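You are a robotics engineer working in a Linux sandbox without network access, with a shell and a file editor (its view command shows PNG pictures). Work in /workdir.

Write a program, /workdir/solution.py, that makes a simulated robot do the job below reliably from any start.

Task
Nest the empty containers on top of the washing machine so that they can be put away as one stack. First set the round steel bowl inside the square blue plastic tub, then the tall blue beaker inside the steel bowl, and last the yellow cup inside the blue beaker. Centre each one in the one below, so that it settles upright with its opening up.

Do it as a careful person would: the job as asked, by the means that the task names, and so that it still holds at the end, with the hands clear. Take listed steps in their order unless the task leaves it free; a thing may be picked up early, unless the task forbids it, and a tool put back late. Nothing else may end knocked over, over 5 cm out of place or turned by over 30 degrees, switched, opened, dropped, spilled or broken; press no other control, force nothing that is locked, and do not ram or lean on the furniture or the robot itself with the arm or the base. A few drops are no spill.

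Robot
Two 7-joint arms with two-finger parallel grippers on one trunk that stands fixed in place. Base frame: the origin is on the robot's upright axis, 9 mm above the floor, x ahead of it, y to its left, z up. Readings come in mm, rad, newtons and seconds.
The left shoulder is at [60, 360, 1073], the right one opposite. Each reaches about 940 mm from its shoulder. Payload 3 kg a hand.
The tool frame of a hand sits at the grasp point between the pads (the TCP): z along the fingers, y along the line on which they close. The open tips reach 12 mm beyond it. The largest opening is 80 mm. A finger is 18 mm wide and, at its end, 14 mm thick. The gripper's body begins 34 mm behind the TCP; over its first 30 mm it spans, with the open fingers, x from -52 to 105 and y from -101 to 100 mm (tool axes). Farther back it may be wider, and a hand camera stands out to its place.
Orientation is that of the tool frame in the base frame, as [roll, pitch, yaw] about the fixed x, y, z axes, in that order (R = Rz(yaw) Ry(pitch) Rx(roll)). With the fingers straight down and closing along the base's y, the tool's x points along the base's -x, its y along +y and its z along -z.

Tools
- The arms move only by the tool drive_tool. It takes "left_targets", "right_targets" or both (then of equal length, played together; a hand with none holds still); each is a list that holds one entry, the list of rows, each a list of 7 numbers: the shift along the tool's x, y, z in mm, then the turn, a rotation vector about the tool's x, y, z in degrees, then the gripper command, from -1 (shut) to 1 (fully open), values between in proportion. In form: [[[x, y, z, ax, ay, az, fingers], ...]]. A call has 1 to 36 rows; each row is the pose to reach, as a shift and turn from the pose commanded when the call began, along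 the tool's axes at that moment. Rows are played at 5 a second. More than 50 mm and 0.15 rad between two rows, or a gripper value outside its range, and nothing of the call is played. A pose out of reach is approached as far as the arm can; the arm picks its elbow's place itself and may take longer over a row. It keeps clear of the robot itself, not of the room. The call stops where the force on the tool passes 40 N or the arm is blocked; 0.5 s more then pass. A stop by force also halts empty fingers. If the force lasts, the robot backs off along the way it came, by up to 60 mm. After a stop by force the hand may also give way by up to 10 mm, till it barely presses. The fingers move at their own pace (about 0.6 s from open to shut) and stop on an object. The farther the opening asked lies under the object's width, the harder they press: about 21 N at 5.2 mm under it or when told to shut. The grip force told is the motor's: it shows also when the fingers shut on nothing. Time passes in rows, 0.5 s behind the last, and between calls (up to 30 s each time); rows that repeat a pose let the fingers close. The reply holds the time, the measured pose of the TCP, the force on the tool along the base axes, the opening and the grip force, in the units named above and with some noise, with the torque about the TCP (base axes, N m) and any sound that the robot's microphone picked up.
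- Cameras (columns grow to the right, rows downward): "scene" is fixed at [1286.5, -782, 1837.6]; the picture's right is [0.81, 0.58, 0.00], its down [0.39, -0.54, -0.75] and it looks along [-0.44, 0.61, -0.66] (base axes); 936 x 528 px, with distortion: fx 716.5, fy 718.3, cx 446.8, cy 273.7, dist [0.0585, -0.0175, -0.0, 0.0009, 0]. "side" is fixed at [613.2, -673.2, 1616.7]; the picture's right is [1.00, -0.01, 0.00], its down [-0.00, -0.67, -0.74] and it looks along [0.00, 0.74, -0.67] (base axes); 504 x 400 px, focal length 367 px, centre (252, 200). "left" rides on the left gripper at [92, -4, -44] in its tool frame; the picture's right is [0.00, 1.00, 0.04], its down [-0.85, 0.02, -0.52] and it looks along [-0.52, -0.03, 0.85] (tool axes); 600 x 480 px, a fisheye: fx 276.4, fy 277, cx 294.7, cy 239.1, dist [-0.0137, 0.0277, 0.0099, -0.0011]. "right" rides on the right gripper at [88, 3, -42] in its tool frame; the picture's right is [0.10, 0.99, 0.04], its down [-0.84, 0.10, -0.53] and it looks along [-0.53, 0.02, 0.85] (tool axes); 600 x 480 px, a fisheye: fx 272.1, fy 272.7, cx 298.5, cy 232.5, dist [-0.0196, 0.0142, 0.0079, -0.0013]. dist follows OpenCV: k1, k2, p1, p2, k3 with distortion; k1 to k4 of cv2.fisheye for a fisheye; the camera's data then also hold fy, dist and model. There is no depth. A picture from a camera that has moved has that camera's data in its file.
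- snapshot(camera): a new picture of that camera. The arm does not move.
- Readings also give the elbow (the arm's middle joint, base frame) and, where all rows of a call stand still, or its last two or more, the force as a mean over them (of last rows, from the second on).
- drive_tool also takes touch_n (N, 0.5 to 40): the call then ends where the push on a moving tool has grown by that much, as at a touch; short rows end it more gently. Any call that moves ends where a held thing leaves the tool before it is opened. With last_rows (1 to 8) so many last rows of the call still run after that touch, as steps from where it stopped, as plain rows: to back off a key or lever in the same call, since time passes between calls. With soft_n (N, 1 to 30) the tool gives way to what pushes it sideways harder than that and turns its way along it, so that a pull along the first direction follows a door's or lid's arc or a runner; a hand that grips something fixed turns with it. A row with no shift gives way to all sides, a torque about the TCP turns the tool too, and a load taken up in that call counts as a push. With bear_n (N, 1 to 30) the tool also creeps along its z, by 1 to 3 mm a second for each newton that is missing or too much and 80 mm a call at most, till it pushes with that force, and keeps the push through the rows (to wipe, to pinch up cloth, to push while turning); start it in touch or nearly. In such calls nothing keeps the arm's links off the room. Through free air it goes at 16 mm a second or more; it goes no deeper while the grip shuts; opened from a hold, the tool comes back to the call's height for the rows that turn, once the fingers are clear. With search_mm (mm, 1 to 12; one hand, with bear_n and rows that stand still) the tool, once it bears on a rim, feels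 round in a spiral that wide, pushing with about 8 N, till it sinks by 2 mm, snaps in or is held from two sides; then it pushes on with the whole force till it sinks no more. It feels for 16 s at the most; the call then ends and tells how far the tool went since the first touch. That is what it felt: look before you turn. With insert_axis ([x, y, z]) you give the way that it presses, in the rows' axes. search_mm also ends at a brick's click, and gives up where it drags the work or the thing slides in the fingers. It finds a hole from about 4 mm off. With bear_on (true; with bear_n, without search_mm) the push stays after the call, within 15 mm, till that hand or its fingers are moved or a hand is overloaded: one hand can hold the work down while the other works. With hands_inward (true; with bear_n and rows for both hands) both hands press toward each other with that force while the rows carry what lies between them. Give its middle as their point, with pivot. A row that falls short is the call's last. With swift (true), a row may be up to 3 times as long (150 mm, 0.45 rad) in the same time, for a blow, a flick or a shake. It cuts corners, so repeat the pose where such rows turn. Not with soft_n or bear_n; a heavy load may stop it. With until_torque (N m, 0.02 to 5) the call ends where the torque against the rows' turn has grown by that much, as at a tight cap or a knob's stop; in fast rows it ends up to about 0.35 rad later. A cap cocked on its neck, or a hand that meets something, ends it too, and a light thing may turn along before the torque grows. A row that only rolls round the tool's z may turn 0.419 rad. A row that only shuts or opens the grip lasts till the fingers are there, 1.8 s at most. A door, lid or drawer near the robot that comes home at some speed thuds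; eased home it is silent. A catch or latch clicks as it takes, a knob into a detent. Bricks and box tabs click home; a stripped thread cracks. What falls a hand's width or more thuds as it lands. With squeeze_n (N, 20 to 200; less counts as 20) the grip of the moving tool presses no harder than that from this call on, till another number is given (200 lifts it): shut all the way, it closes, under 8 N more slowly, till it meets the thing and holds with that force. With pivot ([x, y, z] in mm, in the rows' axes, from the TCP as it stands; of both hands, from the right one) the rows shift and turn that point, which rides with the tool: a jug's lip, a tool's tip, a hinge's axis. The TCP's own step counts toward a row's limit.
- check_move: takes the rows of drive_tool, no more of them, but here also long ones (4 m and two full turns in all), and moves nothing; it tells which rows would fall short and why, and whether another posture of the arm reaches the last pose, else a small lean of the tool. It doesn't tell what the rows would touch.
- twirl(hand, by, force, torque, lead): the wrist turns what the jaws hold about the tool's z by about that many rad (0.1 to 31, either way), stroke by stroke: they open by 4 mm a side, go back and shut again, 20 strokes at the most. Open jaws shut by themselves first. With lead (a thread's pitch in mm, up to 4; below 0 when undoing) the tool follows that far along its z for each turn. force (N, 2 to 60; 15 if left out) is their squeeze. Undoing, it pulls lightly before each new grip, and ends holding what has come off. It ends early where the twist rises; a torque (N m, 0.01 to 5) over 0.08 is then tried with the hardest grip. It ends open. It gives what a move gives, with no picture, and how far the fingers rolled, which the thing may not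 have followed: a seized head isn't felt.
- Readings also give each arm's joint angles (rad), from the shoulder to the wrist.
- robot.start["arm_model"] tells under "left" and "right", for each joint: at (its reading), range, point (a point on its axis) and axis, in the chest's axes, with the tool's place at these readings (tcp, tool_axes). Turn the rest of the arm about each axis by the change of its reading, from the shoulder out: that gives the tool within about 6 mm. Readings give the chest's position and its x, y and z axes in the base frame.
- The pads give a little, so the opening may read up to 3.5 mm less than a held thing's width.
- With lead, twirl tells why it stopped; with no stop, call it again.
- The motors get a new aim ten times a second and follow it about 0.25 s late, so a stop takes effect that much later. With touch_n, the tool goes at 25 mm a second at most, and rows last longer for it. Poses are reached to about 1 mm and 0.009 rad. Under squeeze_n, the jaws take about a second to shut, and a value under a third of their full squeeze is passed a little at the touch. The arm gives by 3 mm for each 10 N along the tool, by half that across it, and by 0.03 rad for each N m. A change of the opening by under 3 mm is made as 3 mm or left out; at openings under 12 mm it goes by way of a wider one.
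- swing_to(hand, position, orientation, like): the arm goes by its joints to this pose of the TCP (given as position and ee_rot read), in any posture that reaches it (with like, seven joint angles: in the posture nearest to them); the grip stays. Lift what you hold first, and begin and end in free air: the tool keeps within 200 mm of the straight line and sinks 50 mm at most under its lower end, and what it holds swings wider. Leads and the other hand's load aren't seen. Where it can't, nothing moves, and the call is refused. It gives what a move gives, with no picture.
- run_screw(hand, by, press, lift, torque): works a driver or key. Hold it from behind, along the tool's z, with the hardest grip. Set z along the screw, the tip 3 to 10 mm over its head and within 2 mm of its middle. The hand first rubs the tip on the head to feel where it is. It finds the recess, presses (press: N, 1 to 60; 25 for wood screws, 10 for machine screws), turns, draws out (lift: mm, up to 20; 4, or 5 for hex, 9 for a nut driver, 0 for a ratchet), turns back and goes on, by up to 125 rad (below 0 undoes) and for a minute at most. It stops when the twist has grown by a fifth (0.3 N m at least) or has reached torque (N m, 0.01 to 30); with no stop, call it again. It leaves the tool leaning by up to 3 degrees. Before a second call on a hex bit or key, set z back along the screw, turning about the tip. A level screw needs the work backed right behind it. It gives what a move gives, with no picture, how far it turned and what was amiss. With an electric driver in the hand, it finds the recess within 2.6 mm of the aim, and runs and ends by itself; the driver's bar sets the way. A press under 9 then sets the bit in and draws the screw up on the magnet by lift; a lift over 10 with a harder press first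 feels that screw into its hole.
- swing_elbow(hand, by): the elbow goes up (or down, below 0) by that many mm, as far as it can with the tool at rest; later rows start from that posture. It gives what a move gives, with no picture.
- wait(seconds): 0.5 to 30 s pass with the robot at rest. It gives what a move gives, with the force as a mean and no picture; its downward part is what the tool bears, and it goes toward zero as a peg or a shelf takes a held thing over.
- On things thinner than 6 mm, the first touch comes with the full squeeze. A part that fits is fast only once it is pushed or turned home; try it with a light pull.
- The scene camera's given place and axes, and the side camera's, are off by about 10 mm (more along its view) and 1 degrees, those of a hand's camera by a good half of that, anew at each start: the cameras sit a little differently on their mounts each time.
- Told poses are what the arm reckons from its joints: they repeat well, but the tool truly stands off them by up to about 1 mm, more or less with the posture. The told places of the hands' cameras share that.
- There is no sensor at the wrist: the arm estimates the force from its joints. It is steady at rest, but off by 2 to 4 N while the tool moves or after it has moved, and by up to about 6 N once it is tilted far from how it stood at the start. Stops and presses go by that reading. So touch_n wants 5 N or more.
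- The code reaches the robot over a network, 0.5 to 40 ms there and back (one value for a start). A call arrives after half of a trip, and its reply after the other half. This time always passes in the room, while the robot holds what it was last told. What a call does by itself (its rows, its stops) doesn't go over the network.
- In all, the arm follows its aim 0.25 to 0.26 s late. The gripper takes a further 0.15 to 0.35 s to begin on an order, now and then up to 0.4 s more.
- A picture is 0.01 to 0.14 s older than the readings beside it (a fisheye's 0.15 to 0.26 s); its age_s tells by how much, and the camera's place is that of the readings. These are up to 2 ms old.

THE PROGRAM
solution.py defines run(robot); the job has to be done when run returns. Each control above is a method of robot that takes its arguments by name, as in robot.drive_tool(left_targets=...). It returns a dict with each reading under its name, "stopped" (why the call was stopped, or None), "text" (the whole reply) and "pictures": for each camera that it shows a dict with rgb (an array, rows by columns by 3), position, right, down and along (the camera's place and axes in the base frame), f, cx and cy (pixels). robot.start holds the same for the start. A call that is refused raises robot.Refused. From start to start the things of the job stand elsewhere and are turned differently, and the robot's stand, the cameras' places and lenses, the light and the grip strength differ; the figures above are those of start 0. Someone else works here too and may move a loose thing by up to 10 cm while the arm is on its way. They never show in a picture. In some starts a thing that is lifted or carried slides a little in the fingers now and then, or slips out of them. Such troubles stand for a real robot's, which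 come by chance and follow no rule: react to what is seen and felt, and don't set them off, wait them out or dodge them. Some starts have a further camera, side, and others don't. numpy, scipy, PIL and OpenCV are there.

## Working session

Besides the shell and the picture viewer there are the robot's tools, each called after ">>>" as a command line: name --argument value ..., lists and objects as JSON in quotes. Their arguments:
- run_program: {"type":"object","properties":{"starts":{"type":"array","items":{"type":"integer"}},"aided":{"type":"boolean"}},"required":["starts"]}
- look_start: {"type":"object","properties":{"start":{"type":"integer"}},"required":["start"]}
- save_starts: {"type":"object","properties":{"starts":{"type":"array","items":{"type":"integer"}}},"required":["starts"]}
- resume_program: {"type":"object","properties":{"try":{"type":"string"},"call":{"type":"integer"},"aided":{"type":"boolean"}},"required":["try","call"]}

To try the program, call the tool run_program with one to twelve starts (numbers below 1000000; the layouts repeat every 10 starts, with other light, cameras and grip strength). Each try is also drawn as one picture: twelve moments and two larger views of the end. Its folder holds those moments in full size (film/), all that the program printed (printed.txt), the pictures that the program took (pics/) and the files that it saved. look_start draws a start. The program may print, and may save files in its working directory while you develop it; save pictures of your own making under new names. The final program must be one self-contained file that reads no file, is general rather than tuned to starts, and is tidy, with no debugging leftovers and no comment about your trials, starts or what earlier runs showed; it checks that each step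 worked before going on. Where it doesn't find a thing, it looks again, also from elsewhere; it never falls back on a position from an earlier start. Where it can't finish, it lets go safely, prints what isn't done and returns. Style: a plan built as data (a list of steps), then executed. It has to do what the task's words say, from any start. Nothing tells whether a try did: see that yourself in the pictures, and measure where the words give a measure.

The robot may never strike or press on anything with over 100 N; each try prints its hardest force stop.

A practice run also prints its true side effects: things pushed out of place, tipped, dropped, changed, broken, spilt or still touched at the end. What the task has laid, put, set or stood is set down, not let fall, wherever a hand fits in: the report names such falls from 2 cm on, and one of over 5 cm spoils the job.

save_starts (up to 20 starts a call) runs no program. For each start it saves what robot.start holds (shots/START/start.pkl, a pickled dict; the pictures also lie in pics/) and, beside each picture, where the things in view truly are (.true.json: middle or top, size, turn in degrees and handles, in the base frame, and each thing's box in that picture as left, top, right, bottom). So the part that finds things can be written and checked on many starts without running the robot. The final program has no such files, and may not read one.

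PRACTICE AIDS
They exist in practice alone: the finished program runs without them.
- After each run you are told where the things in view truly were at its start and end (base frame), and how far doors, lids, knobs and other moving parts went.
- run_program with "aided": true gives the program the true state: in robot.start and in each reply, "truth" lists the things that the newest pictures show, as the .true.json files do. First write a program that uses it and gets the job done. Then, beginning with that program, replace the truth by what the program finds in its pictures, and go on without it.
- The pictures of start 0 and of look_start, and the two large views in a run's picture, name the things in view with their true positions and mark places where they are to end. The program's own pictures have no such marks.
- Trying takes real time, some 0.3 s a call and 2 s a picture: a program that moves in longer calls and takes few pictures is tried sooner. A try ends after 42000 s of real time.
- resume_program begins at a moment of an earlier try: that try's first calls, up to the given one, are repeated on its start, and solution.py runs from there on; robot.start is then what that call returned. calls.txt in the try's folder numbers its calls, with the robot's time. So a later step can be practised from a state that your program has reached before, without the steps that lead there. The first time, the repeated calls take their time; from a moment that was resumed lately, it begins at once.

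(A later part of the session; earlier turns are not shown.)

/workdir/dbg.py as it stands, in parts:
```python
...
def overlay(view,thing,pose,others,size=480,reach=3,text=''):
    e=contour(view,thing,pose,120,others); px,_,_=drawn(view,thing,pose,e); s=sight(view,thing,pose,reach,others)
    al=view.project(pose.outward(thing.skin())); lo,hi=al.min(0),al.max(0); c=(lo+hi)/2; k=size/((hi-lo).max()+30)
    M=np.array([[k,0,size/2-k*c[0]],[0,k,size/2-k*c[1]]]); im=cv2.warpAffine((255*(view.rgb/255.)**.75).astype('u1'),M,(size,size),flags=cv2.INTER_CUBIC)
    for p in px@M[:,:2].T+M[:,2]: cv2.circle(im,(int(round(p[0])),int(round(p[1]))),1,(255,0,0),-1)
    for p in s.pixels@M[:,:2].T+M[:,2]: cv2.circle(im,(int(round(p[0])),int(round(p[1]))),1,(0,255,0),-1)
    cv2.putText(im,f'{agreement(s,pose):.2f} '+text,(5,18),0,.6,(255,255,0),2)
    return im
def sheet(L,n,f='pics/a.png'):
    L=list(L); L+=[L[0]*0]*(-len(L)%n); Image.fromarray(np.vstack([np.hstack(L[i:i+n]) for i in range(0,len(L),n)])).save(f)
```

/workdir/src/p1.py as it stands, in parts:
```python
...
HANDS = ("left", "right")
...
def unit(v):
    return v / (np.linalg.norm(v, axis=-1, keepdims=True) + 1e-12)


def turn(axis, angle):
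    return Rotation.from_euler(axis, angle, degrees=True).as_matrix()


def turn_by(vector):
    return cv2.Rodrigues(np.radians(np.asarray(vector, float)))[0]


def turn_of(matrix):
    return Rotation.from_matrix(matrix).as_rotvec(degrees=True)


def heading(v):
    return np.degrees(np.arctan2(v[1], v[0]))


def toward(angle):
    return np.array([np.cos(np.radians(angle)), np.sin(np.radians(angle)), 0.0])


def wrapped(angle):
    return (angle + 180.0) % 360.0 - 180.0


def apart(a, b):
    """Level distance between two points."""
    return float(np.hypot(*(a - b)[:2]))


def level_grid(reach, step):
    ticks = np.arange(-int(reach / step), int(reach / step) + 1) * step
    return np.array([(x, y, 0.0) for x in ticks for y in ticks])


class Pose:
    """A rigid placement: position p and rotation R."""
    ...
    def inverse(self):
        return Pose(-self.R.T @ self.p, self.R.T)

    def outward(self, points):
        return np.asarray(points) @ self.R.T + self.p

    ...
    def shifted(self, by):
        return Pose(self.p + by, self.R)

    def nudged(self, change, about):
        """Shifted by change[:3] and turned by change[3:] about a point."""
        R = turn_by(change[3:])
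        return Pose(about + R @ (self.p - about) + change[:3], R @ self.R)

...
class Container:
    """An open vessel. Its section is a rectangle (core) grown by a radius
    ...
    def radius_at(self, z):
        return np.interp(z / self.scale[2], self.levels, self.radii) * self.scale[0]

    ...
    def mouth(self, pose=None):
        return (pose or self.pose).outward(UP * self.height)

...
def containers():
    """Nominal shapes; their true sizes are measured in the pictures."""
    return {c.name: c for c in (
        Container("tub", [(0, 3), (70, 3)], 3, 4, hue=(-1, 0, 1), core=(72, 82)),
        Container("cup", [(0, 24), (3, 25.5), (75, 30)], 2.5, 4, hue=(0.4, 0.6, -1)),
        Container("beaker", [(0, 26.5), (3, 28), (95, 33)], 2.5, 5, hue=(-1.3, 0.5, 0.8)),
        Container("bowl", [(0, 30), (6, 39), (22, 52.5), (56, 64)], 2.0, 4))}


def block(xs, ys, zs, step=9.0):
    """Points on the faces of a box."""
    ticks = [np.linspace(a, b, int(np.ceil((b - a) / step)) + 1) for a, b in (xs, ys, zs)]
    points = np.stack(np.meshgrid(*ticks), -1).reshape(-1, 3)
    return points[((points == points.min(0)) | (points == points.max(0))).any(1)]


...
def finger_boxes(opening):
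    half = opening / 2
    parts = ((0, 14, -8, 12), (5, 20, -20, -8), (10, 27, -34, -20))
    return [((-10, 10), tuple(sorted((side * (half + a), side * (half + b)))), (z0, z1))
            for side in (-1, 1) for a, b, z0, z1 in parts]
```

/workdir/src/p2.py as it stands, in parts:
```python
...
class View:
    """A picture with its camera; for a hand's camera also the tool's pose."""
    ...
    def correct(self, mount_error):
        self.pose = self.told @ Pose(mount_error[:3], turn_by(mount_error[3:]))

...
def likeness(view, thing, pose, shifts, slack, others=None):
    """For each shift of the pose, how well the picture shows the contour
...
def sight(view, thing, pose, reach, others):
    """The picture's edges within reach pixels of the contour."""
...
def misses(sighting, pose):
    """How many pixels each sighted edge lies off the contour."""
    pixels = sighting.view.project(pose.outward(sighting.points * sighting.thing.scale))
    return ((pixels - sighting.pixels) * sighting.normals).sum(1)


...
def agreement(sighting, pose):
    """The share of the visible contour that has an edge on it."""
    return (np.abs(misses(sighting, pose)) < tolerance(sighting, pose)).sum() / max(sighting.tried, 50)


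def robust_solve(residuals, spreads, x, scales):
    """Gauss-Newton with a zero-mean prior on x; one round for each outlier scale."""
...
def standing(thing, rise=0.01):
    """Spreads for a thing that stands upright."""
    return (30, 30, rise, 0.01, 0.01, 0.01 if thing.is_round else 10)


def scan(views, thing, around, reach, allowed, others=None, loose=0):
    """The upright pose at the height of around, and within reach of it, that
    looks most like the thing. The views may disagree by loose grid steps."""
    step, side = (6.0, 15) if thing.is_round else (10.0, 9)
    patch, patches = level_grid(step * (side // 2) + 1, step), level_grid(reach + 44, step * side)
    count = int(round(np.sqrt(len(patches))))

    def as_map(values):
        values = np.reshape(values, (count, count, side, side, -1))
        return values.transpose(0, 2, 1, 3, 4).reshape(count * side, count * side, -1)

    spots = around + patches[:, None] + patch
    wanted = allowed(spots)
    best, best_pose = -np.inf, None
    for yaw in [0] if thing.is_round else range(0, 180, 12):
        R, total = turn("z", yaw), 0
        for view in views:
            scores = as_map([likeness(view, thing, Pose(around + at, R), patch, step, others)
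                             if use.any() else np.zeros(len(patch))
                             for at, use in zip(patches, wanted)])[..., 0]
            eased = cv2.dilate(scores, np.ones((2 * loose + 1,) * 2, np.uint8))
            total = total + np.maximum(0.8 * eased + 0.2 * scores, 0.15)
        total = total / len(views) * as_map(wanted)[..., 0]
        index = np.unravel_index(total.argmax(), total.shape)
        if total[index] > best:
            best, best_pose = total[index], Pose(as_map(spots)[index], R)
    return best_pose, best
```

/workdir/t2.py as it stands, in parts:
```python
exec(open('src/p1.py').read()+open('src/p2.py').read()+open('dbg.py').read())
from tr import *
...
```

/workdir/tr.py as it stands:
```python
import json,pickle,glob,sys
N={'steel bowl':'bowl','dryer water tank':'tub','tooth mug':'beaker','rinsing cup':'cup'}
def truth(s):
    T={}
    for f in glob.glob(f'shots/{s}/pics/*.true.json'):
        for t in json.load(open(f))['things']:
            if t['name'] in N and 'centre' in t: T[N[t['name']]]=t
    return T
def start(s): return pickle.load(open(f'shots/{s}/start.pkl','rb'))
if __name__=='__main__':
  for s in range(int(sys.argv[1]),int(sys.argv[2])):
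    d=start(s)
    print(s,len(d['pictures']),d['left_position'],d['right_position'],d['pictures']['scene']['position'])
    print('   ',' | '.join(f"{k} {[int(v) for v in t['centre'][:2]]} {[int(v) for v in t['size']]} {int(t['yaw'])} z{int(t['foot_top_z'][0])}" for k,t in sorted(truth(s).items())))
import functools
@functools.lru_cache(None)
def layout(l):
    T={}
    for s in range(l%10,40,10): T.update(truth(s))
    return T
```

View /workdir/pics/a.png

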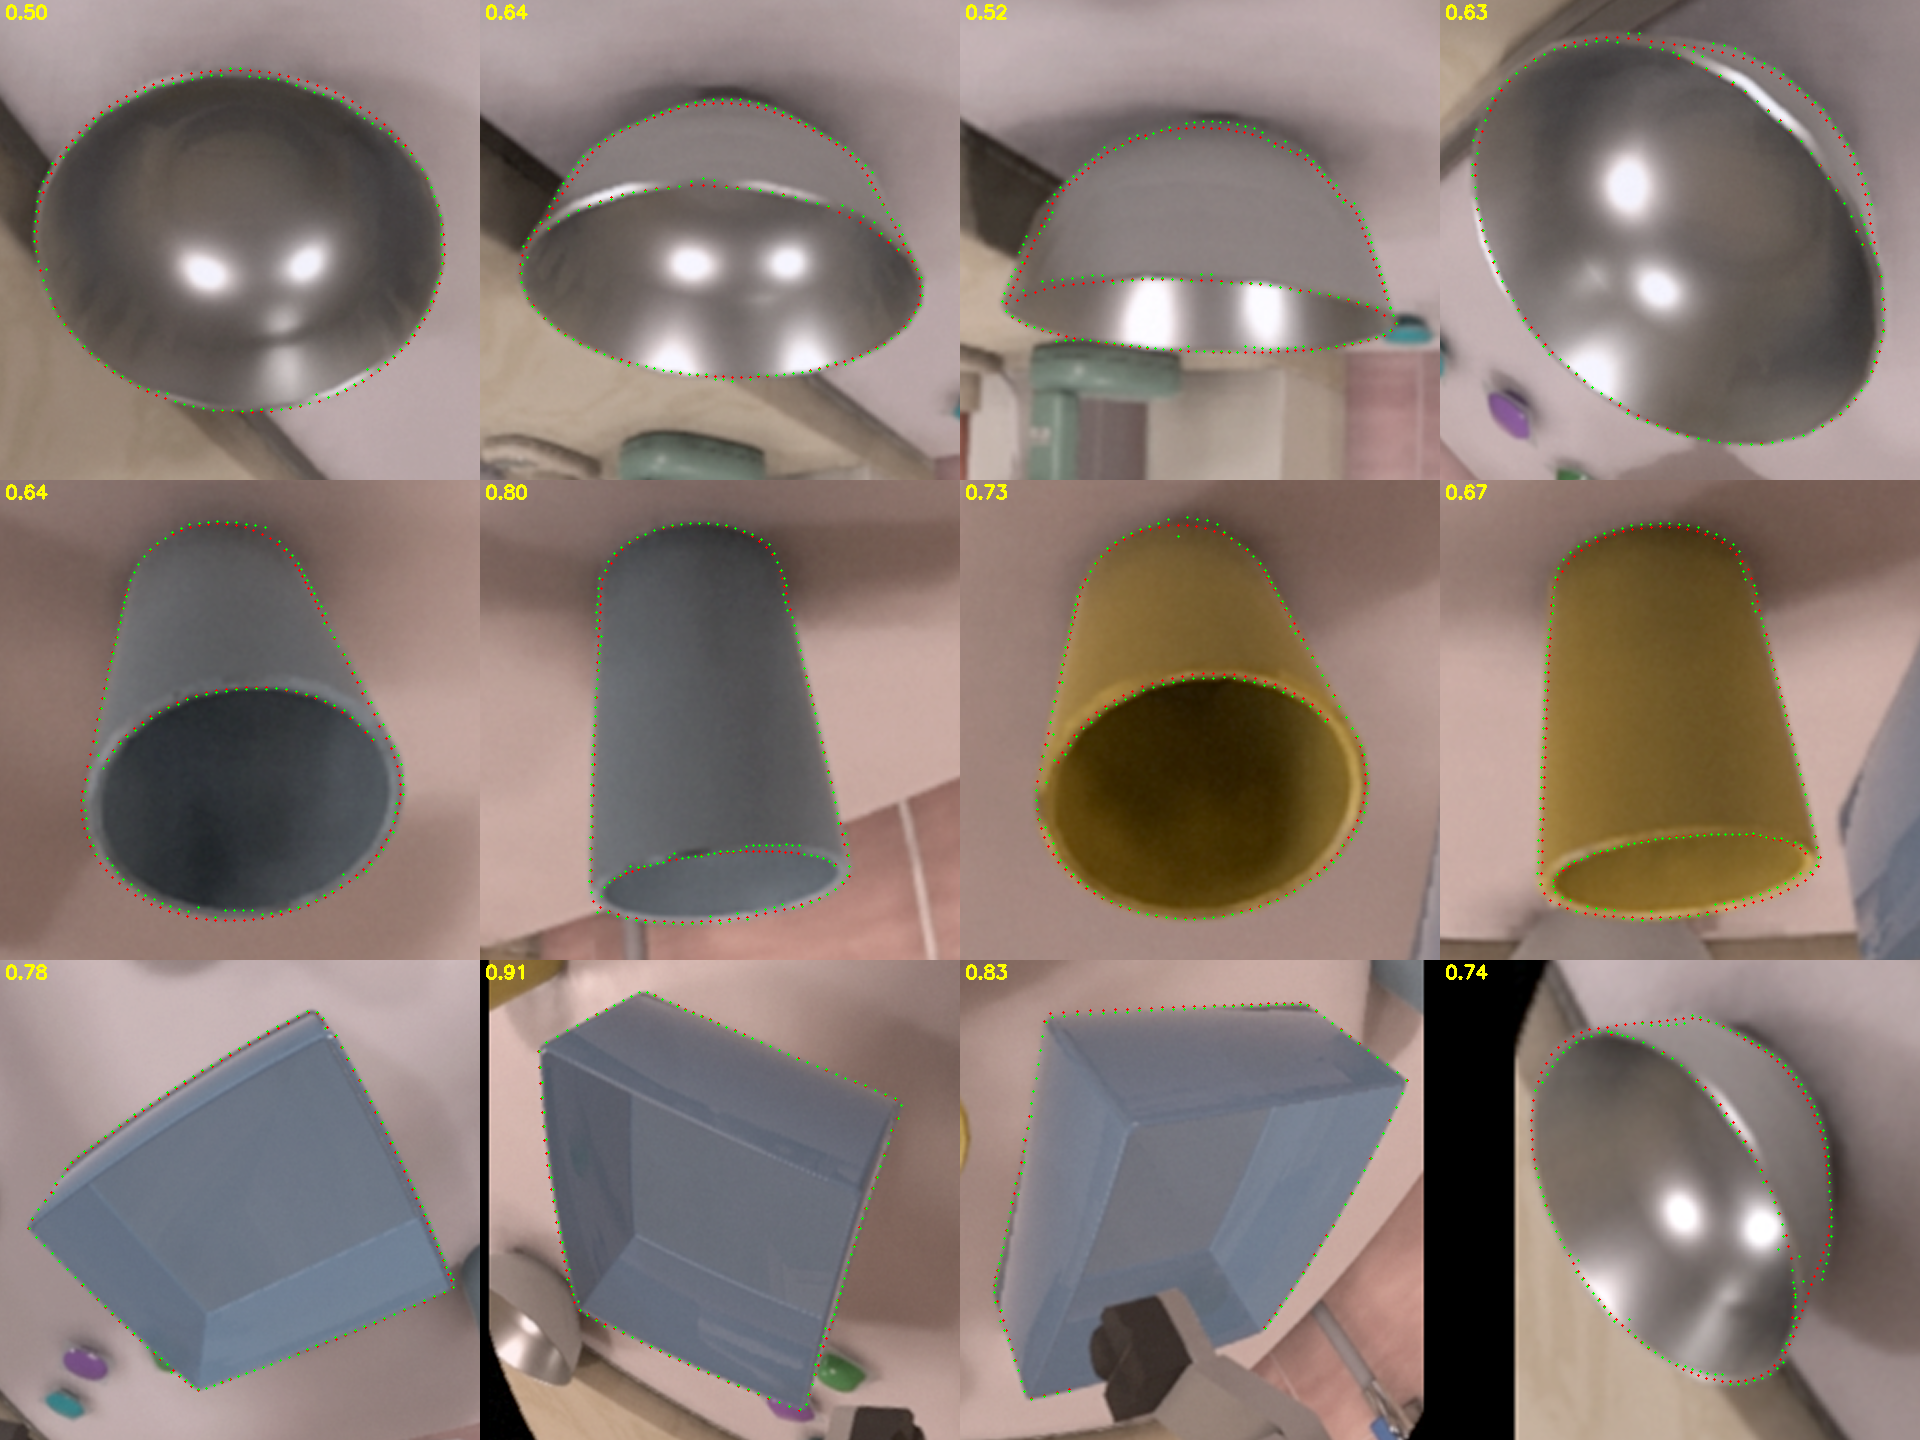

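```bash
cd /workdir; python3 - <<'E'
s=open('src/p1.py').read()
s=s.replace('[(0, 24), (3, 25.5), (75, 30)], 2.5','[(0, 24.5), (2, 25.5), (75, 29.7)], 3').replace('[(0, 26.5), (3, 28), (95, 33)], 2.5','[(0, 26), (2, 27), (95, 32.7)], 3').replace('[(0, 30), (6, 39), (22, 52.5), (56, 64)], 2.0','[(0, 30), (6, 39), (22, 52.5), (56, 63.5)], 2.0')
open('src/p1.py','w').write(s)
s=open('src/p2.py').read()
s=s.replace("for yaw in [0] if thing.is_round else range(0, 180, 12):","for yaw in [0] if thing.is_round else np.arange(0, 180, np.degrees(2.4 * step / thing.radius)):")
open('src/p2.py','w').write(s)
E
cat > t3.py <<'E'
import sys,time
exec(open('src/p1.py').read()+open('src/p2.py').read()+open('dbg.py').read())
from tr import *
from multiprocessing import Pool
def one(s):
    d=start(s); T=layout(s); t0=time.time()
    V=[View(c,p,Pose(d[c+'_position'],Rotation.from_euler('xyz',d[c+'_ee_rot']).as_matrix()) if c in HANDS else None) for c,p in d['pictures'].items() if c!='side']
    for v in V: v.rgb=d['pictures'][v.camera]['rgb']
    top=Container('top',[(-1,8),(0,8)],0,0,core=(288,275))
    P=np.array([[*t['centre'][:2],850] for t in T.values()])
    pose,sc=scan(V,top,P.mean(0),200,lambda Q:(np.linalg.norm(Q[...,None,:]-P,axis=-1)<390).all(-1),loose=1)
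    t1=time.time()-t0
    return f'{s} {pose.p} {heading(pose.R[:,0]):.0f} {sc:.2f} {t1:.0f}s',overlay(V[2],top,pose,[],size=320,text=str(s))
with Pool(2) as P:
    R=P.map(one,[l+10*k for l in range(10) for k in range(4)])
for i in range(10): print(' | '.join(r[0] for r in R[4*i:4*i+4]))
sheet([r[1] for r in R[::4]],5)
E
export OMP_NUM_THREADS=1 OPENBLAS_NUM_THREADS=1; python3 t3.py
```

```text
0 [832.25  35.5  850.  ] 132 0.47 2s | 10 [842.25  25.5  850.  ] 129 0.45 2s | 20 [842.25  35.5  850.  ] 132 0.46 2s | 30 [842.25  45.5  850.  ] 132 0.51 2s
1 [828.  211.5 850. ] 142 0.51 4s | 11 [828.  211.5 850. ] 142 0.55 4s | 21 [828.  221.5 850. ] 142 0.57 4s | 31 [828.  231.5 850. ] 142 0.60 4s
2 [842.25  34.5  850.  ] 132 0.50 3s | 12 [862.25  44.5  850.  ] 132 0.55 3s | 22 [842.25  34.5  850.  ] 132 0.45 3s | 32 [862.25  44.5  850.  ] 132 0.55 3s
3 [791.5 136.5 850. ] 135 0.57 3s | 13 [791.5 136.5 850. ] 135 0.54 3s | 23 [791.5 136.5 850. ] 135 0.48 3s | 33 [791.5 136.5 850. ] 135 0.42 3s
4 [545.   646.25 850.  ] 173 0.55 3s | 14 [535.   626.25 850.  ] 173 0.53 3s | 24 [545.   626.25 850.  ] 173 0.58 3s | 34 [535.   626.25 850.  ] 173 0.55 3s
5 [838.75  65.25 850.  ] 129 0.53 4s | 15 [838.75  65.25 850.  ] 129 0.54 4s | 25 [828.75  65.25 850.  ] 129 0.57 4s | 35 [818.75  75.25 850.  ] 129 0.51 4s
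6 [792.5 118.  850. ] 132 0.57 4s | 16 [792.5 128.  850. ] 132 0.56 3s | 26 [792.5 118.  850. ] 132 0.50 3s | 36 [792.5 118.  850. ] 132 0.66 4s
7 [790.25 113.25 850.  ] 132 0.54 4s | 17 [780.25 103.25 850.  ] 132 0.61 4s | 27 [780.25 113.25 850.  ] 132 0.56 4s | 37 [800.25 123.25 850.  ] 132 0.53 4s
8 [809.75 144.25 850.  ] 135 0.57 4s | 18 [809.75 164.25 850.  ] 135 0.52 4s | 28 [809.75 134.25 850.  ] 135 0.60 4s | 38 [809.75 154.25 850.  ] 135 0.60 4s
9 [794.25 140.25 850.  ] 135 0.54 3s | 19 [784.25 140.25 850.  ] 135 0.46 3s | 29 [784.25 150.25 850.  ] 135 0.56 3s | 39 [794.25 140.25 850.  ] 135 0.55 3s
```

View /workdir/pics/a.png

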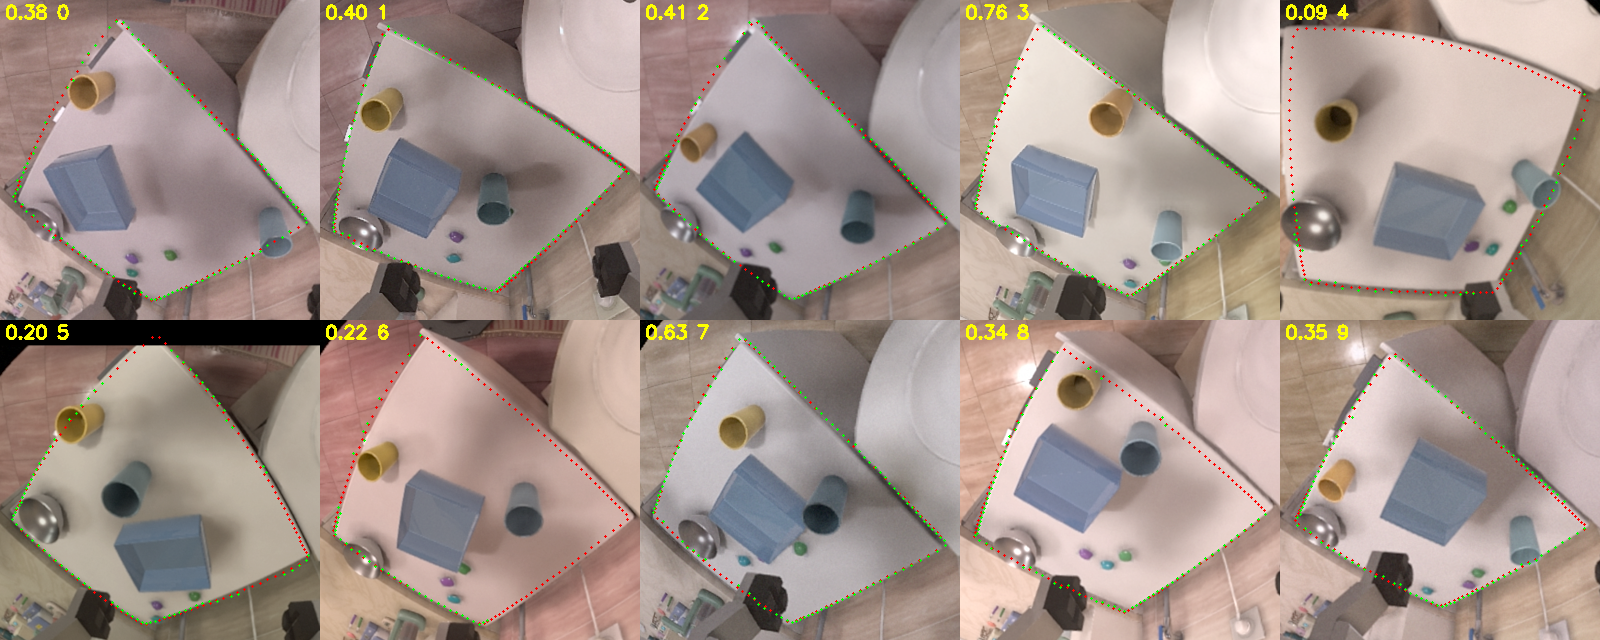

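```bash
cd /workdir; cat > src/p3.py <<'E'
# ---------------------------------------------------------------------- arms

class Setback(Exception):
    """A step did not go as planned; it may be tried again."""


def tool_axes(yaw, pitch=0.0, roll=0.0):
    """Fingers down with the camera looking toward yaw; pitch leans them that way."""
    return turn("z", yaw) @ turn("x", roll) @ turn("y", -pitch) @ np.diag([-1.0, 1.0, -1.0])


def swing(a, b):
    """The shortest turn that takes the unit vector a to b."""
    axis = np.cross(a, b)
    return unit(axis) * np.degrees(np.arctan2(np.linalg.norm(axis), a @ b))


class Arm:
    def __init__(self, robot, hand):
        self.robot, self.hand = robot, hand
        model = robot.start["arm_model"][hand]
        joints = np.array(model["point"])
        self.shoulder = joints[0] + robot.start["chest position"]
        self.span = np.linalg.norm(joints[3] - joints[1]) + np.linalg.norm(joints[4] - joints[3])
        wrist = np.array(model["tool_axes"]) @ (model["tcp"] - joints[5])
        self.wrist_offset, self.hand_length = np.hypot(*wrist[:2]), wrist[2]
        self.twist_range = np.sort(np.degrees(model["range"][6]) * np.sign(model["axis"][6][2]))
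        self.read(robot.start)
        self.order = self.opening
        self.home = self.pose
        self.last_twist = 0.0
        self.last_twist = self.attitude(self.pose)[0]
        aside = self.bearing(self.home.p) + 25 * np.sign(self.shoulder[1])
        self.rest = Pose(self.shoulder + 370 * toward(aside) + 90 * UP, tool_axes(aside))

    def read(self, reply):
        axes = Rotation.from_euler("xyz", reply[self.hand + "_ee_rot"]).as_matrix()
        self.pose = Pose(reply[self.hand + "_position"], axes)
        self.opening = reply[self.hand + "_gripper_width"]
        self.force = np.array(reply[self.hand + "_force"])

    def bearing(self, point):
        return heading(point - self.shoulder)

    def attitude(self, pose):
        """The wrist's twist from the arm's bearing, and the tool's lean."""
        lean = swing(-UP, pose.R[:, 2])
        middle = self.twist_range.mean()
        yaw = heading(-turn_by(-lean) @ pose.R[:, 0])
        return wrapped(yaw - self.bearing(pose.p) - middle) + middle, lean

    def spare_reach(self, pose):
        """How far the arm is from being stretched, or folded up, at a pose."""
        axis = pose.R[:, 2]
        way = pose.p - self.hand_length * axis - self.shoulder
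        length = np.hypot(way @ axis, np.linalg.norm(np.cross(way, axis)) - self.wrist_offset)
        return min(self.span - length, length - 0.27 * self.span)

    def drive(self, rows, **options):
        fingers = float(np.clip(self.order / 40 - 1, -1, 1))
        rows = [[float(v) for v in row] + [fingers] for row in rows]
        reply = self.robot.drive_tool(**{self.hand + "_targets": [rows]}, **options)
        self.read(reply)
        return reply["stopped"]

    def glide(self, goal, speed, **options):
        """Straight to goal at up to speed mm a row; tells why it stopped, if it did."""
        begin = self.pose
        (twist0, lean0), (twist1, lean1) = self.attitude(begin), self.attitude(goal)
        yaw0, yaw1 = twist0 + self.bearing(begin.p), twist1 + self.bearing(goal.p)
        angle = abs(yaw1 - yaw0) + np.linalg.norm(lean1 - lean0)
        count = int(1.3 * max(np.linalg.norm(goal.p - begin.p) / speed, angle / 7)) + 1
        even = np.arange(1, count + 1) / count
        shares = np.r_[even - 0.3 * np.sin(2 * np.pi * even) / (2 * np.pi), 1.0, 1.0]
        path = [Pose(begin.p + s * (goal.p - begin.p),
                     turn_by(lean0 + s * (lean1 - lean0)) @ tool_axes(yaw0 + s * (yaw1 - yaw0)))
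                for s in shares]
        for part in np.array_split(path, (len(path) + 23) // 24):
            steps = [self.pose.inverse() @ pose for pose in part]
            stopped = self.drive([[*s.p, *turn_of(s.R)] for s in steps], **options)
            if stopped:
                return stopped
            if np.linalg.norm(self.pose.p - part[-1].p) > 8:
                raise Setback(f"the {self.hand} arm fell short")
        return None

    def move(self, goal, speed=40):
        stopped = self.glide(goal, speed)
        if stopped:
            raise Setback(stopped)

    def feel(self, goal, speed=4):
        """Slowly to goal; True if it touched something on the way."""
        stopped = self.glide(goal, speed, touch_n=6)
        if stopped and "force" not in stopped:
            raise Setback(stopped)
        return bool(stopped)

    def rise_to(self, z, speed=30):
        if z > self.pose.p[2] + 1:
            self.move(self.pose.shifted(UP * (z - self.pose.p[2])), speed)

    def set_fingers(self, opening):
        self.order = opening
        self.drive(np.zeros((2, 6)))


E
cat > src/p4.py <<'E'
# --------------------------------------------------------------------- scene

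SEEN = 0.5  # least share of a contour that must lie on edges


class Scene:
    """What is known of the machine's top, the containers and the cameras."""

    def __init__(self):
        self.things = containers()
        self.top = Container("machine top", [(-1, 8), (0, 8)], 0, 0, core=(288, 275))
        self.level = MACHINE_HEIGHT
        self.mount_errors = {}
        self.stack = [self.things["tub"]]

    def others(self, *these):
        return [t for t in self.things.values() if t not in these and t.pose is not None]

    def over_edge(self, points):
        """How far points lie outside the machine's top; below 0 inside."""
        return (np.abs(self.top.pose.inward(points)[..., :2]) - self.top.core - self.top.radii[-1]).max(-1)

    def vacant(self, thing, spots, others):
        """Where the thing could stand on the machine."""
        free = spots[..., 0] > 100 if self.top.pose is None else self.over_edge(spots) < 10
        for other in others:
            free &= other.distance(spots + 40 * UP, solid=True) > 0.5 * thing.radii[-1]
        return free

    def survey(self, views):
        """Rough places of everything; returns the name of what is not found."""
        for thing in (self.top, *self.things.values()):
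            thing.pose = None
        around, reach = np.array([500.0, 0.0, self.level]), 1100
        for thing in self.things.values():
            others = self.others(thing)
            pose, score = scan(views, thing, around, reach, loose=2,
                               allowed=lambda s: self.vacant(thing, s, others) & (s[..., 0] < 1100))
            if score < 0.25:
                return thing.name
            thing.pose, around, reach = pose, self.stack[0].pose.p if others else pose.p, 550
        return None if self.find_top(views) else self.top.name

    def find_top(self, views):
        feet = np.array([[*t.pose.p[:2], self.level] for t in self.others()])
        pose, score = scan(views, self.top, feet.mean(0), 250, loose=1,
                           allowed=lambda s: (np.linalg.norm(s[..., None, :] - feet, axis=-1) < 400).all(-1))
        if score > 0.3:
            self.top.pose = pose
        return score > 0.3

    def match(self, view, thing, pose, reach, rise=0.01):
        """The thing's upright pose near the given one in a picture, and its agreement."""
        others, step = self.others(thing), max(reach / 8, 1.5)
        shifts = level_grid(reach, step)
        scores = likeness(view, thing, pose, shifts, step + 1, others)
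        if scores.max() < 0.2:
            return pose, 0.0
        return fit([view], thing, pose.shifted(shifts[scores.argmax()]), standing(thing, rise), others)

    def calibrate(self, camera, views):
        """From one hand camera's views at several turns of the wrist: how it sits
        on its mount, the machine's height and the containers' places and sizes."""
        things = self.others()
        sightings = []
        for view, thing in itertools.product(views, things):
            pose, share = self.match(view, thing, thing.pose, 36, rise=10)
            if share > SEEN:
                sightings.append(sight(view, thing, pose, 2.5, self.others(thing)))
        if len({s.view for s in sightings}) < len(views):
            return False
        level, before = self.level, [(t.pose, t.scale) for t in things]
        size = 0.003 if self.mount_errors else 0.03

        def apply(x):
            self.level = level + x[6]
            for view in views:
                view.correct(x[:6])
            for thing, (pose, scale), v in zip(things, before, x[7:].reshape(-1, 6)):
                thing.pose = pose.nudged(np.array([v[0], v[1], x[6], 0, 0, v[2] * (not thing.is_round)]), pose.p)
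                thing.scale = scale + (v[[3, 3, 5]] if thing.is_round else v[3:])

        def residuals(x):
            apply(x)
            return np.concatenate([misses(s, s.thing.pose) for s in sightings])

        spreads = np.array([6, 6, 6, 0.6, 0.6, 0.6, 10] + [20, 20, 10, size, size, size] * len(things))
        x = robust_solve(residuals, spreads, np.zeros(len(spreads)), (40, 20, 10, 5, 3, 2))
        for reach in (3, 2.5):
            apply(x)
            sightings = [sight(v, t, t.pose, reach, self.others(t)) for v, t in itertools.product(views, things)]
            sightings = [s for s in sightings if agreement(s, s.thing.pose) > 0.4]
            if len({s.view for s in sightings}) < len(views):
                apply(0 * x)
                return False
            x = robust_solve(residuals, spreads, x, (2, 1.5))
        apply(x)
        self.mount_errors[camera] = x[:6]
        return True

    def follow(self, view, thing):
        """Update where an upright thing stands, also if someone moved it."""
        riders = self.stack[self.stack.index(thing) + 1:] if thing in self.stack else []
        pose, share = self.match(view, thing, thing.pose, 12)
        if share < 0.65 and thing.pose.p[2] < self.level + 2:
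            others = self.others(thing, *riders)
            rough, _ = scan([view], thing, thing.pose.p, 130, lambda s: self.vacant(thing, s, others), others)
            pose, share = max((pose, share), self.match(view, thing, rough, 12), key=lambda m: m[1])
        if share < SEEN:
            return False
        for rider in riders:
            rider.pose = pose @ thing.pose.inverse() @ rider.pose
        thing.pose = pose
        return True

    def follow_stack(self, view):
        """Update the tub's place, and that of what is nested uppermost in it."""
        if not self.follow(view, self.stack[0]):
            return False
        inner = self.stack[-1]
        if inner is not self.stack[0]:
            pose, share = fit([view], inner, inner.pose, standing(inner), self.others(inner), (4, 2.5))
            if share > SEEN and apart(pose.p, inner.pose.p) < 4:
                inner.pose = pose
        return True

    def seat(self, thing, outer):
        """The pose in which the thing would rest in the middle of outer."""
        z = outer.floor
        if outer.is_round:
            while z < outer.height and thing.radius_at(2) > outer.radius_at(z + 2) - outer.wall:
                z += 1
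        return Pose(outer.pose.outward(UP * z))


E
cat > src/p5.py <<'E'
# ------------------------------------------------------------------ planning

Grip = namedtuple("Grip", "pose width approach release cost")
Transfer = namedtuple("Transfer", "cost arm grip pick_turn place_turn")
CLUTTER_HEIGHT = 22  # small things such as laundry capsules lie about


def grips(thing):
    """Ways to hold a container, in its own frame: across it just under the
    rim, or by its wall where it is too wide for the jaws."""
    if 2 * thing.radius < 76:
        for pitch in (0, 8, 16, 22, -10, -20, -30, -40):
            z = thing.height - (12 if abs(pitch) < 25 else 10)
            yield Grip(Pose(UP * z, tool_axes(0, pitch)), 2 * thing.radius_at(z), 80, 80, (pitch / 20) ** 2)
        return
    z = thing.height - 7
    slope = np.degrees(np.arctan2(thing.radius - thing.radius_at(z - 13), 20))
    for side, pitch in itertools.product((1, -1), (0, 12, -12)):
        at = [0, side * (thing.radius_at(z) - 2.5), z]
        yield Grip(Pose(at, tool_axes(0, pitch, -side * slope)), 5.0, 40, 22, (pitch / 12) ** 2)


def held_at(pose, grip, angle):
    """The tool's pose for a grip turned about the container's axis."""
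    axes = turn_by(swing(UP, pose.R[:, 2])) @ turn("z", angle)
    return Pose(pose.p, axes) @ grip.pose


class Planner:
    """Chooses the hand and grip that reach with the most room to spare."""

    def __init__(self, scene, arms):
        self.scene, self.arms = scene, arms
        self.body = np.vstack([block(*box, step=14) for box in HAND_BOXES + CAMERA_BOXES])

    def past_far_edges(self, points):
        """How far points pass the machine's far edges, where wall and counter are."""
        top = self.scene.top
        robot, half = top.pose.inward(np.zeros(3))[:2], top.core + top.radii[-1]
        q = top.pose.inward(points)[:, :2]
        return (np.where(np.abs(robot) > half, -np.sign(robot) * q, np.abs(q)) - half).max()

    def cost(self, arm, tool, fingers, obstacles):
        spare = min(arm.spare_reach(tool), arm.spare_reach(tool.shifted(110 * UP)))
        twist, _ = arm.attitude(tool)
        twist_left = min(twist - arm.twist_range[0], arm.twist_range[1] - twist)
        if spare < 6 or twist_left < 18 or tool.R[2, 2] > -0.45:
            return np.inf
        body = tool.outward(self.body)
        past = self.past_far_edges(body)
        low = np.vstack([body[body[:, 2] < self.scene.level + 150], tool.outward(fingers)])
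        room = min([o.distance(low).min() for o in obstacles] + [body[:, 2].min() - self.scene.level])
        if past > 50 or room < 3:
            return np.inf
        return ((max(50 - spare, 0) / 18) ** 2 + (max(45 - twist_left, 0) / 20) ** 2 + 0.5 * (twist / 90) ** 2
                + (max(past + 10, 0) / 22) ** 2 + (max(20 - room, 0) / 6) ** 2)

    def best_turn(self, arm, thing, pose, grip, opening):
        fingers = np.vstack([block(*box) for box in finger_boxes(opening)])
        obstacles = self.scene.others(thing)
        return min((self.cost(arm, held_at(pose, grip, angle), fingers, obstacles), angle)
                   for angle in range(0, 360, 6))

    def transfer(self, thing, source, goal, arms=None, favoured=None):
        """The best way to take the thing from one pose to another, or None."""
        ways = []
        for arm, grip in itertools.product(arms or self.arms, grips(thing)):
            pick, pick_turn = self.best_turn(arm, thing, source, grip, grip.approach)
            if pick < np.inf:
                place, place_turn = self.best_turn(arm, thing, goal, grip, grip.release)
                cost = grip.cost + pick + place + (arm is not favoured)
                ways.append(Transfer(cost, arm, grip, pick_turn, place_turn))
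        return min((w for w in ways if w.cost < np.inf), key=lambda w: w.cost, default=None)


E
cat > src/p6.py <<'E'
# ----------------------------------------------------------------------- job

TRAVEL_HEIGHT = 190  # of an empty hand over the machine
ATTEMPTS = 6


class Job:
    def __init__(self, robot):
        self.robot = robot
        self.arms = [Arm(robot, hand) for hand in HANDS]
        self.arm = None
        self.scene = Scene()
        self.planner = Planner(self.scene, self.arms)

    # looking

    def view(self, camera, picture=None):
        picture = picture or self.robot.snapshot(camera=camera)["pictures"][camera]
        if camera not in HANDS:
            return View(camera, picture)
        arm = self.arms[HANDS.index(camera)]
        view = View(camera, picture, arm.pose, arm.opening)
        view.correct(self.scene.mount_errors.get(camera, np.zeros(6)))
        return view

    def look(self):
        return self.view(self.arm.hand)

    def look_at(self, point, twist=0, pitch=0, distance=260):
        """Picture a point from above, keeping to the robot's side of it."""
        arm = self.arm
        ahead = toward(arm.bearing(point))
        axes = tool_axes(heading(ahead) + twist, pitch)
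        pose = Pose(point - axes @ (np.array([90, 0, -43]) + distance * np.array([-0.52, 0, 0.85])), axes)
        pose.p[2] = max(pose.p[2], self.scene.level + TRAVEL_HEIGHT)
        while apart(pose.p, arm.shoulder) > 420 and (
                arm.spare_reach(pose) < 25 or self.planner.past_far_edges(pose.outward(self.planner.body)) > -10):
            pose = pose.shifted(-10 * ahead)
        pose = pose.shifted(ahead * max(380 - apart(pose.p, arm.shoulder), 0))
        self.travel(pose)
        return self.look()

    def travel(self, goal, arm=None):
        """Take an empty hand to a pose, over the top of everything."""
        arm = arm or self.arm
        z = self.scene.level + TRAVEL_HEIGHT
        if apart(arm.pose.p, goal.p) > 12 or np.linalg.norm(turn_of(arm.pose.R.T @ goal.R)) > 8:
            arm.rise_to(z - 30)
            if goal.p[2] < z - 30:
                arm.move(goal.shifted(UP * (z - 30 - goal.p[2])))
        arm.move(goal)

    def use(self, arm, focus):
        """Make this the working arm; the first time, calibrate its camera."""
        for other in self.arms:
            if other is not arm and apart(other.pose.p, other.rest.p) > 20:
                self.travel(other.rest, other)
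        self.arm = arm
        for distance in (280, 320, 250):
            if arm.hand in self.scene.mount_errors:
                return
            inward = np.sign(arm.shoulder[1])
            views = [self.look_at(focus, twist * inward, pitch, distance)
                     for twist, pitch in ((80, -15), (10, 22), (-30, -10), (-100, -15))]
            if self.scene.calibrate(arm.hand, views):
                self.scene.find_top(views)
            else:
                for thing in self.scene.others(*self.scene.stack[1:]):
                    self.scene.follow(views[-1], thing)
        if arm.hand not in self.scene.mount_errors:
            raise Setback(f"the {arm.hand} camera's pictures do not agree")

    # steps of the plan

    def survey(self):
        pictures = self.robot.start["pictures"]
        views = [self.view(camera, picture) for camera, picture in pictures.items()]
        missing = self.scene.survey(views)
        for pitch in (0, 25):
            if not missing:
                return
            for arm in self.arms:
                inward = arm.bearing(arm.rest.p) - 35 * np.sign(arm.shoulder[1])
                arm.move(Pose(arm.rest.p + UP * 4 * pitch, tool_axes(inward, pitch)))
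            missing = self.scene.survey([self.view(camera) for camera in pictures])
        if missing:
            raise Setback(f"the {missing} is not to be seen")

    def nest(self, inner, outer):
        thing, outer = self.scene.things[inner], self.scene.things[outer]
        for _ in range(ATTEMPTS):
            try:
                way = self.approach(thing, outer)
                held = self.pick(thing, way)
                self.place(thing, outer, way, held)
            except Setback as setback:
                print(f"{inner}: {setback}")
                raise
            if self.is_nested(thing, outer):
                self.scene.stack.append(thing)
                return
            break
        raise Setback(f"the {inner} would not settle in the {outer.name}")

    def clear(self):
        for arm in self.arms:
            if apart(arm.pose.p, arm.rest.p) > 20:
                self.travel(arm.rest, arm)

    # parts of nesting

    def approach(self, thing, outer):
        """Bring a hand over the thing, where it stands now."""
        scene = self.scene
        for _ in range(5):
            way = self.planner.transfer(thing, thing.pose, scene.seat(thing, outer), favoured=self.arm)
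            if way is None:
                raise Setback("no hand reaches")
            if way.arm is not self.arm:
                self.use(way.arm, (thing.middle() + 2 * outer.middle()) / 3)
                continue
            if abs(self.arm.order - way.grip.approach) > 1:
                self.arm.set_fingers(way.grip.approach)
            expected = thing.pose
            self.travel(held_at(expected, way.grip, way.pick_turn).shifted(70 * UP))
            if not scene.follow(self.look(), thing):
                raise Setback("it is not where it was")
            if apart(thing.pose.p, expected.p) < 8:
                return way
        raise Setback("it does not stay in its place")

    def pick(self, thing, way):
        """Grip the thing; returns its pose in the tool's frame."""
        arm, grip = way.arm, way.grip
        tool = held_at(thing.pose, grip, way.pick_turn)
        arm.move(tool.shifted(35 * UP), 15)
        if arm.feel(tool, 5) and arm.feel(tool):
            raise Setback("the fingers met something on the way down")
        arm.set_fingers(0)
        self.check_grip(grip)
        return arm.pose.inverse() @ thing.pose

    def check_grip(self, grip):
        if not max(grip.width - 8, 1.2) < self.arm.opening < grip.width + 8:
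            raise Setback("it is not in the fingers")

    def measure_hold(self, view, thing, held):
        """How the thing sits in the fingers now."""
        tool = self.arm.pose
        pose, share = fit([view], thing, tool @ held, (3, 3, 5, 5, 5, 5), [], (14, 8, 5, 3), tool.p)
        thing.pose = pose if share > 0.4 else tool @ held
        return tool.inverse() @ thing.pose

    def upright_at(self, goal, held):
        """The tool pose near the present turn that holds the thing at goal."""
        now = self.arm.pose @ held
        return Pose(goal.p, turn_by(swing(now.R[:, 2], goal.R[:, 2])) @ now.R) @ held.inverse()

    def place(self, thing, outer, way, held):
        arm, scene, grip = way.arm, self.scene, way.grip
        clear = max(o.mouth()[2] for o in scene.others(thing)) + 14
        arm.rise_to(arm.pose.p[2] + clear - thing.pose.p[2], 20)
        for _ in range(4):
            goal = scene.seat(thing, outer)
            cost, angle = self.planner.best_turn(arm, thing, goal, grip, grip.release)
            if cost == np.inf:
                raise Setback(f"the {outer.name} is out of reach now")
            arm.move(held_at(goal, grip, angle).shifted(UP * (clear - goal.p[2])), 25)
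            self.check_grip(grip)
            view = self.look()
            held = self.measure_hold(view, thing, held)
            if not scene.follow_stack(view):
                raise Setback(f"the {outer.name} is not where it was")
            if apart(scene.seat(thing, outer).p, goal.p) < 8:
                break
        goal = scene.seat(thing, outer)
        tool = self.upright_at(goal, held)
        entry = outer.mouth()[2] - goal.p[2]
        arm.move(tool.shifted(UP * (entry + 8)), 10)
        if not arm.feel(tool.shifted(8 * UP), 5):
            arm.feel(tool.shifted(-15 * UP), 2)
        thing.pose = arm.pose @ held
        arm.set_fingers(grip.release)
        arm.rise_to(arm.pose.p[2] + 80, 15)

    def is_nested(self, thing, outer):
        scene = self.scene
        view = self.look()
        thing.pose, share = fit([view], thing, thing.pose, (10, 10, 5, 1, 1, 0.01), scene.others(thing))
        scene.follow_stack(view)
        return share > SEEN and apart(thing.middle(), outer.middle()) < 8 and thing.pose.tilt < 8


PLAN = [
    ("survey", {}),
    ("nest", {"inner": "bowl", "outer": "tub"}),
    ("nest", {"inner": "beaker", "outer": "bowl"}),
    ("nest", {"inner": "cup", "outer": "beaker"}),
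    ("clear", {}),
]


def run(robot):
    job = Job(robot)
    for action, arguments in PLAN:
        try:
            getattr(job, action)(**arguments)
        except Setback as setback:
            print("not done:", action, arguments, setback)
            job.arm.set_fingers(80)
            for tw in (0, 60, -60):
                job.look_at(job.arm.pose.p * [1, 1, 0] + UP * job.scene.level if tw == 0 else at, tw); at = job.arm.pose.p * [1, 1, 0] + UP * job.scene.level if tw == 0 else at
            job.clear()
            return
E
cat > src/dev.py <<'E'


# ---- dev only
import pickle as _pk, time as _tm
np.set_printoptions(precision=1,suppress=True,linewidth=200)
_LOG=open('log.txt','w'); _N=[0]; _J=[None]
def _log(*a): print(*a,file=_LOG,flush=True)
def _fmt(r):
    if isinstance(r,Pose): return f'P{r.p} tilt {r.tilt:.1f}'
    if isinstance(r,Container): return r.name
    if isinstance(r,Arm): return r.hand
    if isinstance(r,Grip): return f'grip{r.pose.R[:,2].round(2).tolist()}'
    if isinstance(r,View): return f'v{r.n}'
    if isinstance(r,float): return f'{r:.2f}'
    if isinstance(r,(tuple,list)): return '('+', '.join(_fmt(v) for v in r)+')'
    return str(r) if isinstance(r,(str,int,bool,np.bool_,np.ndarray,type(None))) else '.'
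def _wrap(o,n,k=9):
    f=o[n] if isinstance(o,dict) else getattr(o,n)
    def g(*a,**kw):
        t=_tm.process_time(); r=f(*a,**kw); _log('  ',n,_fmt(a[:k]),'->',_fmt(r),f'{_tm.process_time()-t:.1f}s'); return r
    if isinstance(o,dict): o[n]=g
    else: setattr(o,n,g)
for _o,_n,_k in ((globals(),'fit',3),(globals(),'scan',4),(Planner,'transfer',4),(Job,'measure_hold',4),(Job,'is_nested',3)): _wrap(_o,_n,_k)
_view=Job.view
def _v(self,camera,picture=None):
    _J[0]=self
    picture=picture or self.robot.snapshot(camera=camera)['pictures'][camera]
    v=_view(self,camera,picture); _N[0]+=1; v.n=_N[0]; sc=self.scene
    P=lambda p:None if p is None else (p.p,p.R)
    _pk.dump(dict(cam=camera,pic=picture,tool=P(v.tool),opening=v.opening,mount=sc.mount_errors.get(camera),level=sc.level,top=P(sc.top.pose),stack=[t.name for t in sc.stack],things={k:(P(t.pose),t.scale) for k,t in sc.things.items()}),open(f'w{v.n:03d}.pkl','wb'))
    _log('VIEW',v.n,camera); return v
Job.view=_v
_cal=Scene.calibrate
def _c(self,camera,views):
    r=_cal(self,camera,views); _log('CAL',camera,r,[v.n for v in views],np.round(self.mount_errors.get(camera,0),2).tolist(),round(self.level,1),{k:(t.pose.p.round(1).tolist(),t.scale.round(3).tolist()) for k,t in self.things.items() if t.pose}); return r
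Scene.calibrate=_c
_drv=Arm.drive; _rd=Arm.read
def _r(self,reply): _rd(self,reply); self.reply=reply
def _d(self,rows,**o):
    s=_drv(self,rows,**o); tw,le=self.attitude(self.pose)
    snd=[l for l in self.reply['text'].split('\n') if 'sound' in l or 'heard' in l]
    _log(f"t{self.reply['t']:.1f} {self.hand} n{len(rows)} {o or ''} at {self.pose.p} tw {tw:.0f} lean {np.linalg.norm(le):.0f} w {self.opening} F {self.force}",(s or '')[:110],*snd); return s
Arm.drive=_d; Arm.read=_r
_print=print
def print(*a,**k):
    _print(*a,**k)
    if 'file' not in k: _print('PRINT',*a,file=_LOG,flush=True)
E
cat > mk.sh <<'E'
cd /workdir; cat src/p[1-6].py > solution.py; [ "$1" = final ] || cat src/dev.py >> solution.py; python3 -m py_compile solution.py
E
sh mk.sh
```

```text
(no output)
```

>>> run_program --starts '[0,4]'

```text
start 0: the program crashed; ended at 0 s after 0 calls; force stops 0; side effects: none; picture: runs/006_start0/film.png
truly, at the start (base frame, mm): steel bowl middle [857.0, -237.0, 869.0], turned -107.0 degrees; dryer cup top [749.0, -41.0, 845.0], turned 99.0 degrees; tooth mug middle [831.0, 354.0, 889.0], turned 77.0 degrees; soda bowl top [857.0, -237.0, 845.0], turned -107.0 degrees; rinsing cup middle [532.0, 26.0, 879.0], turned -62.0 degrees; tooth mug top [831.0, 354.0, 846.0], turned 77.0 degrees; toothpaste tube middle [689.0, 565.0, 1352.0], turned -48.0 degrees; dryer water tank middle [749.0, -41.0, 876.0], turned 99.0 degrees
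truly, at the end (base frame, mm): steel bowl middle [857.0, -237.0, 869.0], turned -107.0 degrees; dryer cup top [749.0, -41.0, 845.0], turned 99.0 degrees; tooth mug middle [831.0, 354.0, 889.0], turned 77.0 degrees; soda bowl top [857.0, -237.0, 845.0], turned -107.0 degrees; rinsing cup middle [532.0, 26.0, 879.0], turned -62.0 degrees; tooth mug top [831.0, 354.0, 846.0], turned 77.0 degrees; toothpaste tube middle [689.0, 565.0, 1352.0], turned -48.0 degrees; dryer water tank middle [749.0, -41.0, 876.0], turned 99.0 degrees
bowl: no hand reaches
not done: nest {'inner': 'bowl', 'outer': 'tub'} no hand reaches
Traceback (most recent call last):
  File "solution.py", line 937, in run
    getattr(job, action)(**arguments)
    ~~~~~~~~~~~~~~~~~~~~^^^^^^^^^^^^^
  File "solution.py", line 823, in nest
    way = self.approach(thing, outer)
  File "solution.py", line 848, in approach
    raise Setback("no hand reaches")
<run_path>.Setback: no hand reaches

During handling of the above exception, another exception occurred:

Traceback (most recent call last):
  File "solution.py", line 940, in run
    job.arm.set_fingers(80)
    ^^^^^^^^^^^^^^^^^^^
AttributeError: 'NoneType' object has no attribute 'set_fingers'

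start 4: the program crashed; ended at 0 s after 0 calls; force stops 0; side effects: none; picture: runs/006_start4/film.png
truly, at the start (base frame, mm): steel bowl middle [578.0, 414.0, 874.0], turned 102.0 degrees; dryer cup top [557.0, 638.0, 850.0], turned -16.0 degrees; tooth mug middle [472.0, 846.0, 893.0], turned 173.0 degrees; soda bowl top [578.0, 414.0, 850.0], turned 102.0 degrees; rinsing cup middle [373.0, 487.0, 883.0], turned 20.0 degrees; tooth mug top [472.0, 846.0, 851.0], turned 173.0 degrees; dryer water tank middle [557.0, 638.0, 881.0], turned -16.0 degrees
truly, at the end (base frame, mm): steel bowl middle [578.0, 414.0, 874.0], turned 102.0 degrees; dryer cup top [557.0, 638.0, 850.0], turned -16.0 degrees; tooth mug middle [472.0, 846.0, 893.0], turned 173.0 degrees; soda bowl top [578.0, 414.0, 850.0], turned 102.0 degrees; rinsing cup middle [373.0, 487.0, 883.0], turned 20.0 degrees; tooth mug top [472.0, 846.0, 851.0], turned 173.0 degrees; dryer water tank middle [557.0, 638.0, 881.0], turned -16.0 degrees
bowl: no hand reaches
not done: nest {'inner': 'bowl', 'outer': 'tub'} no hand reaches
Traceback (most recent call last):
  File "solution.py", line 937, in run
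    getattr(job, action)(**arguments)
    ~~~~~~~~~~~~~~~~~~~~^^^^^^^^^^^^^
  File "solution.py", line 823, in nest
    way = self.approach(thing, outer)
  File "solution.py", line 848, in approach
    raise Setback("no hand reaches")
<run_path>.Setback: no hand reaches

During handling of the above exception, another exception occurred:

Traceback (most recent call last):
  File "solution.py", line 940, in run
    job.arm.set_fingers(80)
    ^^^^^^^^^^^^^^^^^^^
AttributeError: 'NoneType' object has no attribute 'set_fingers'
```

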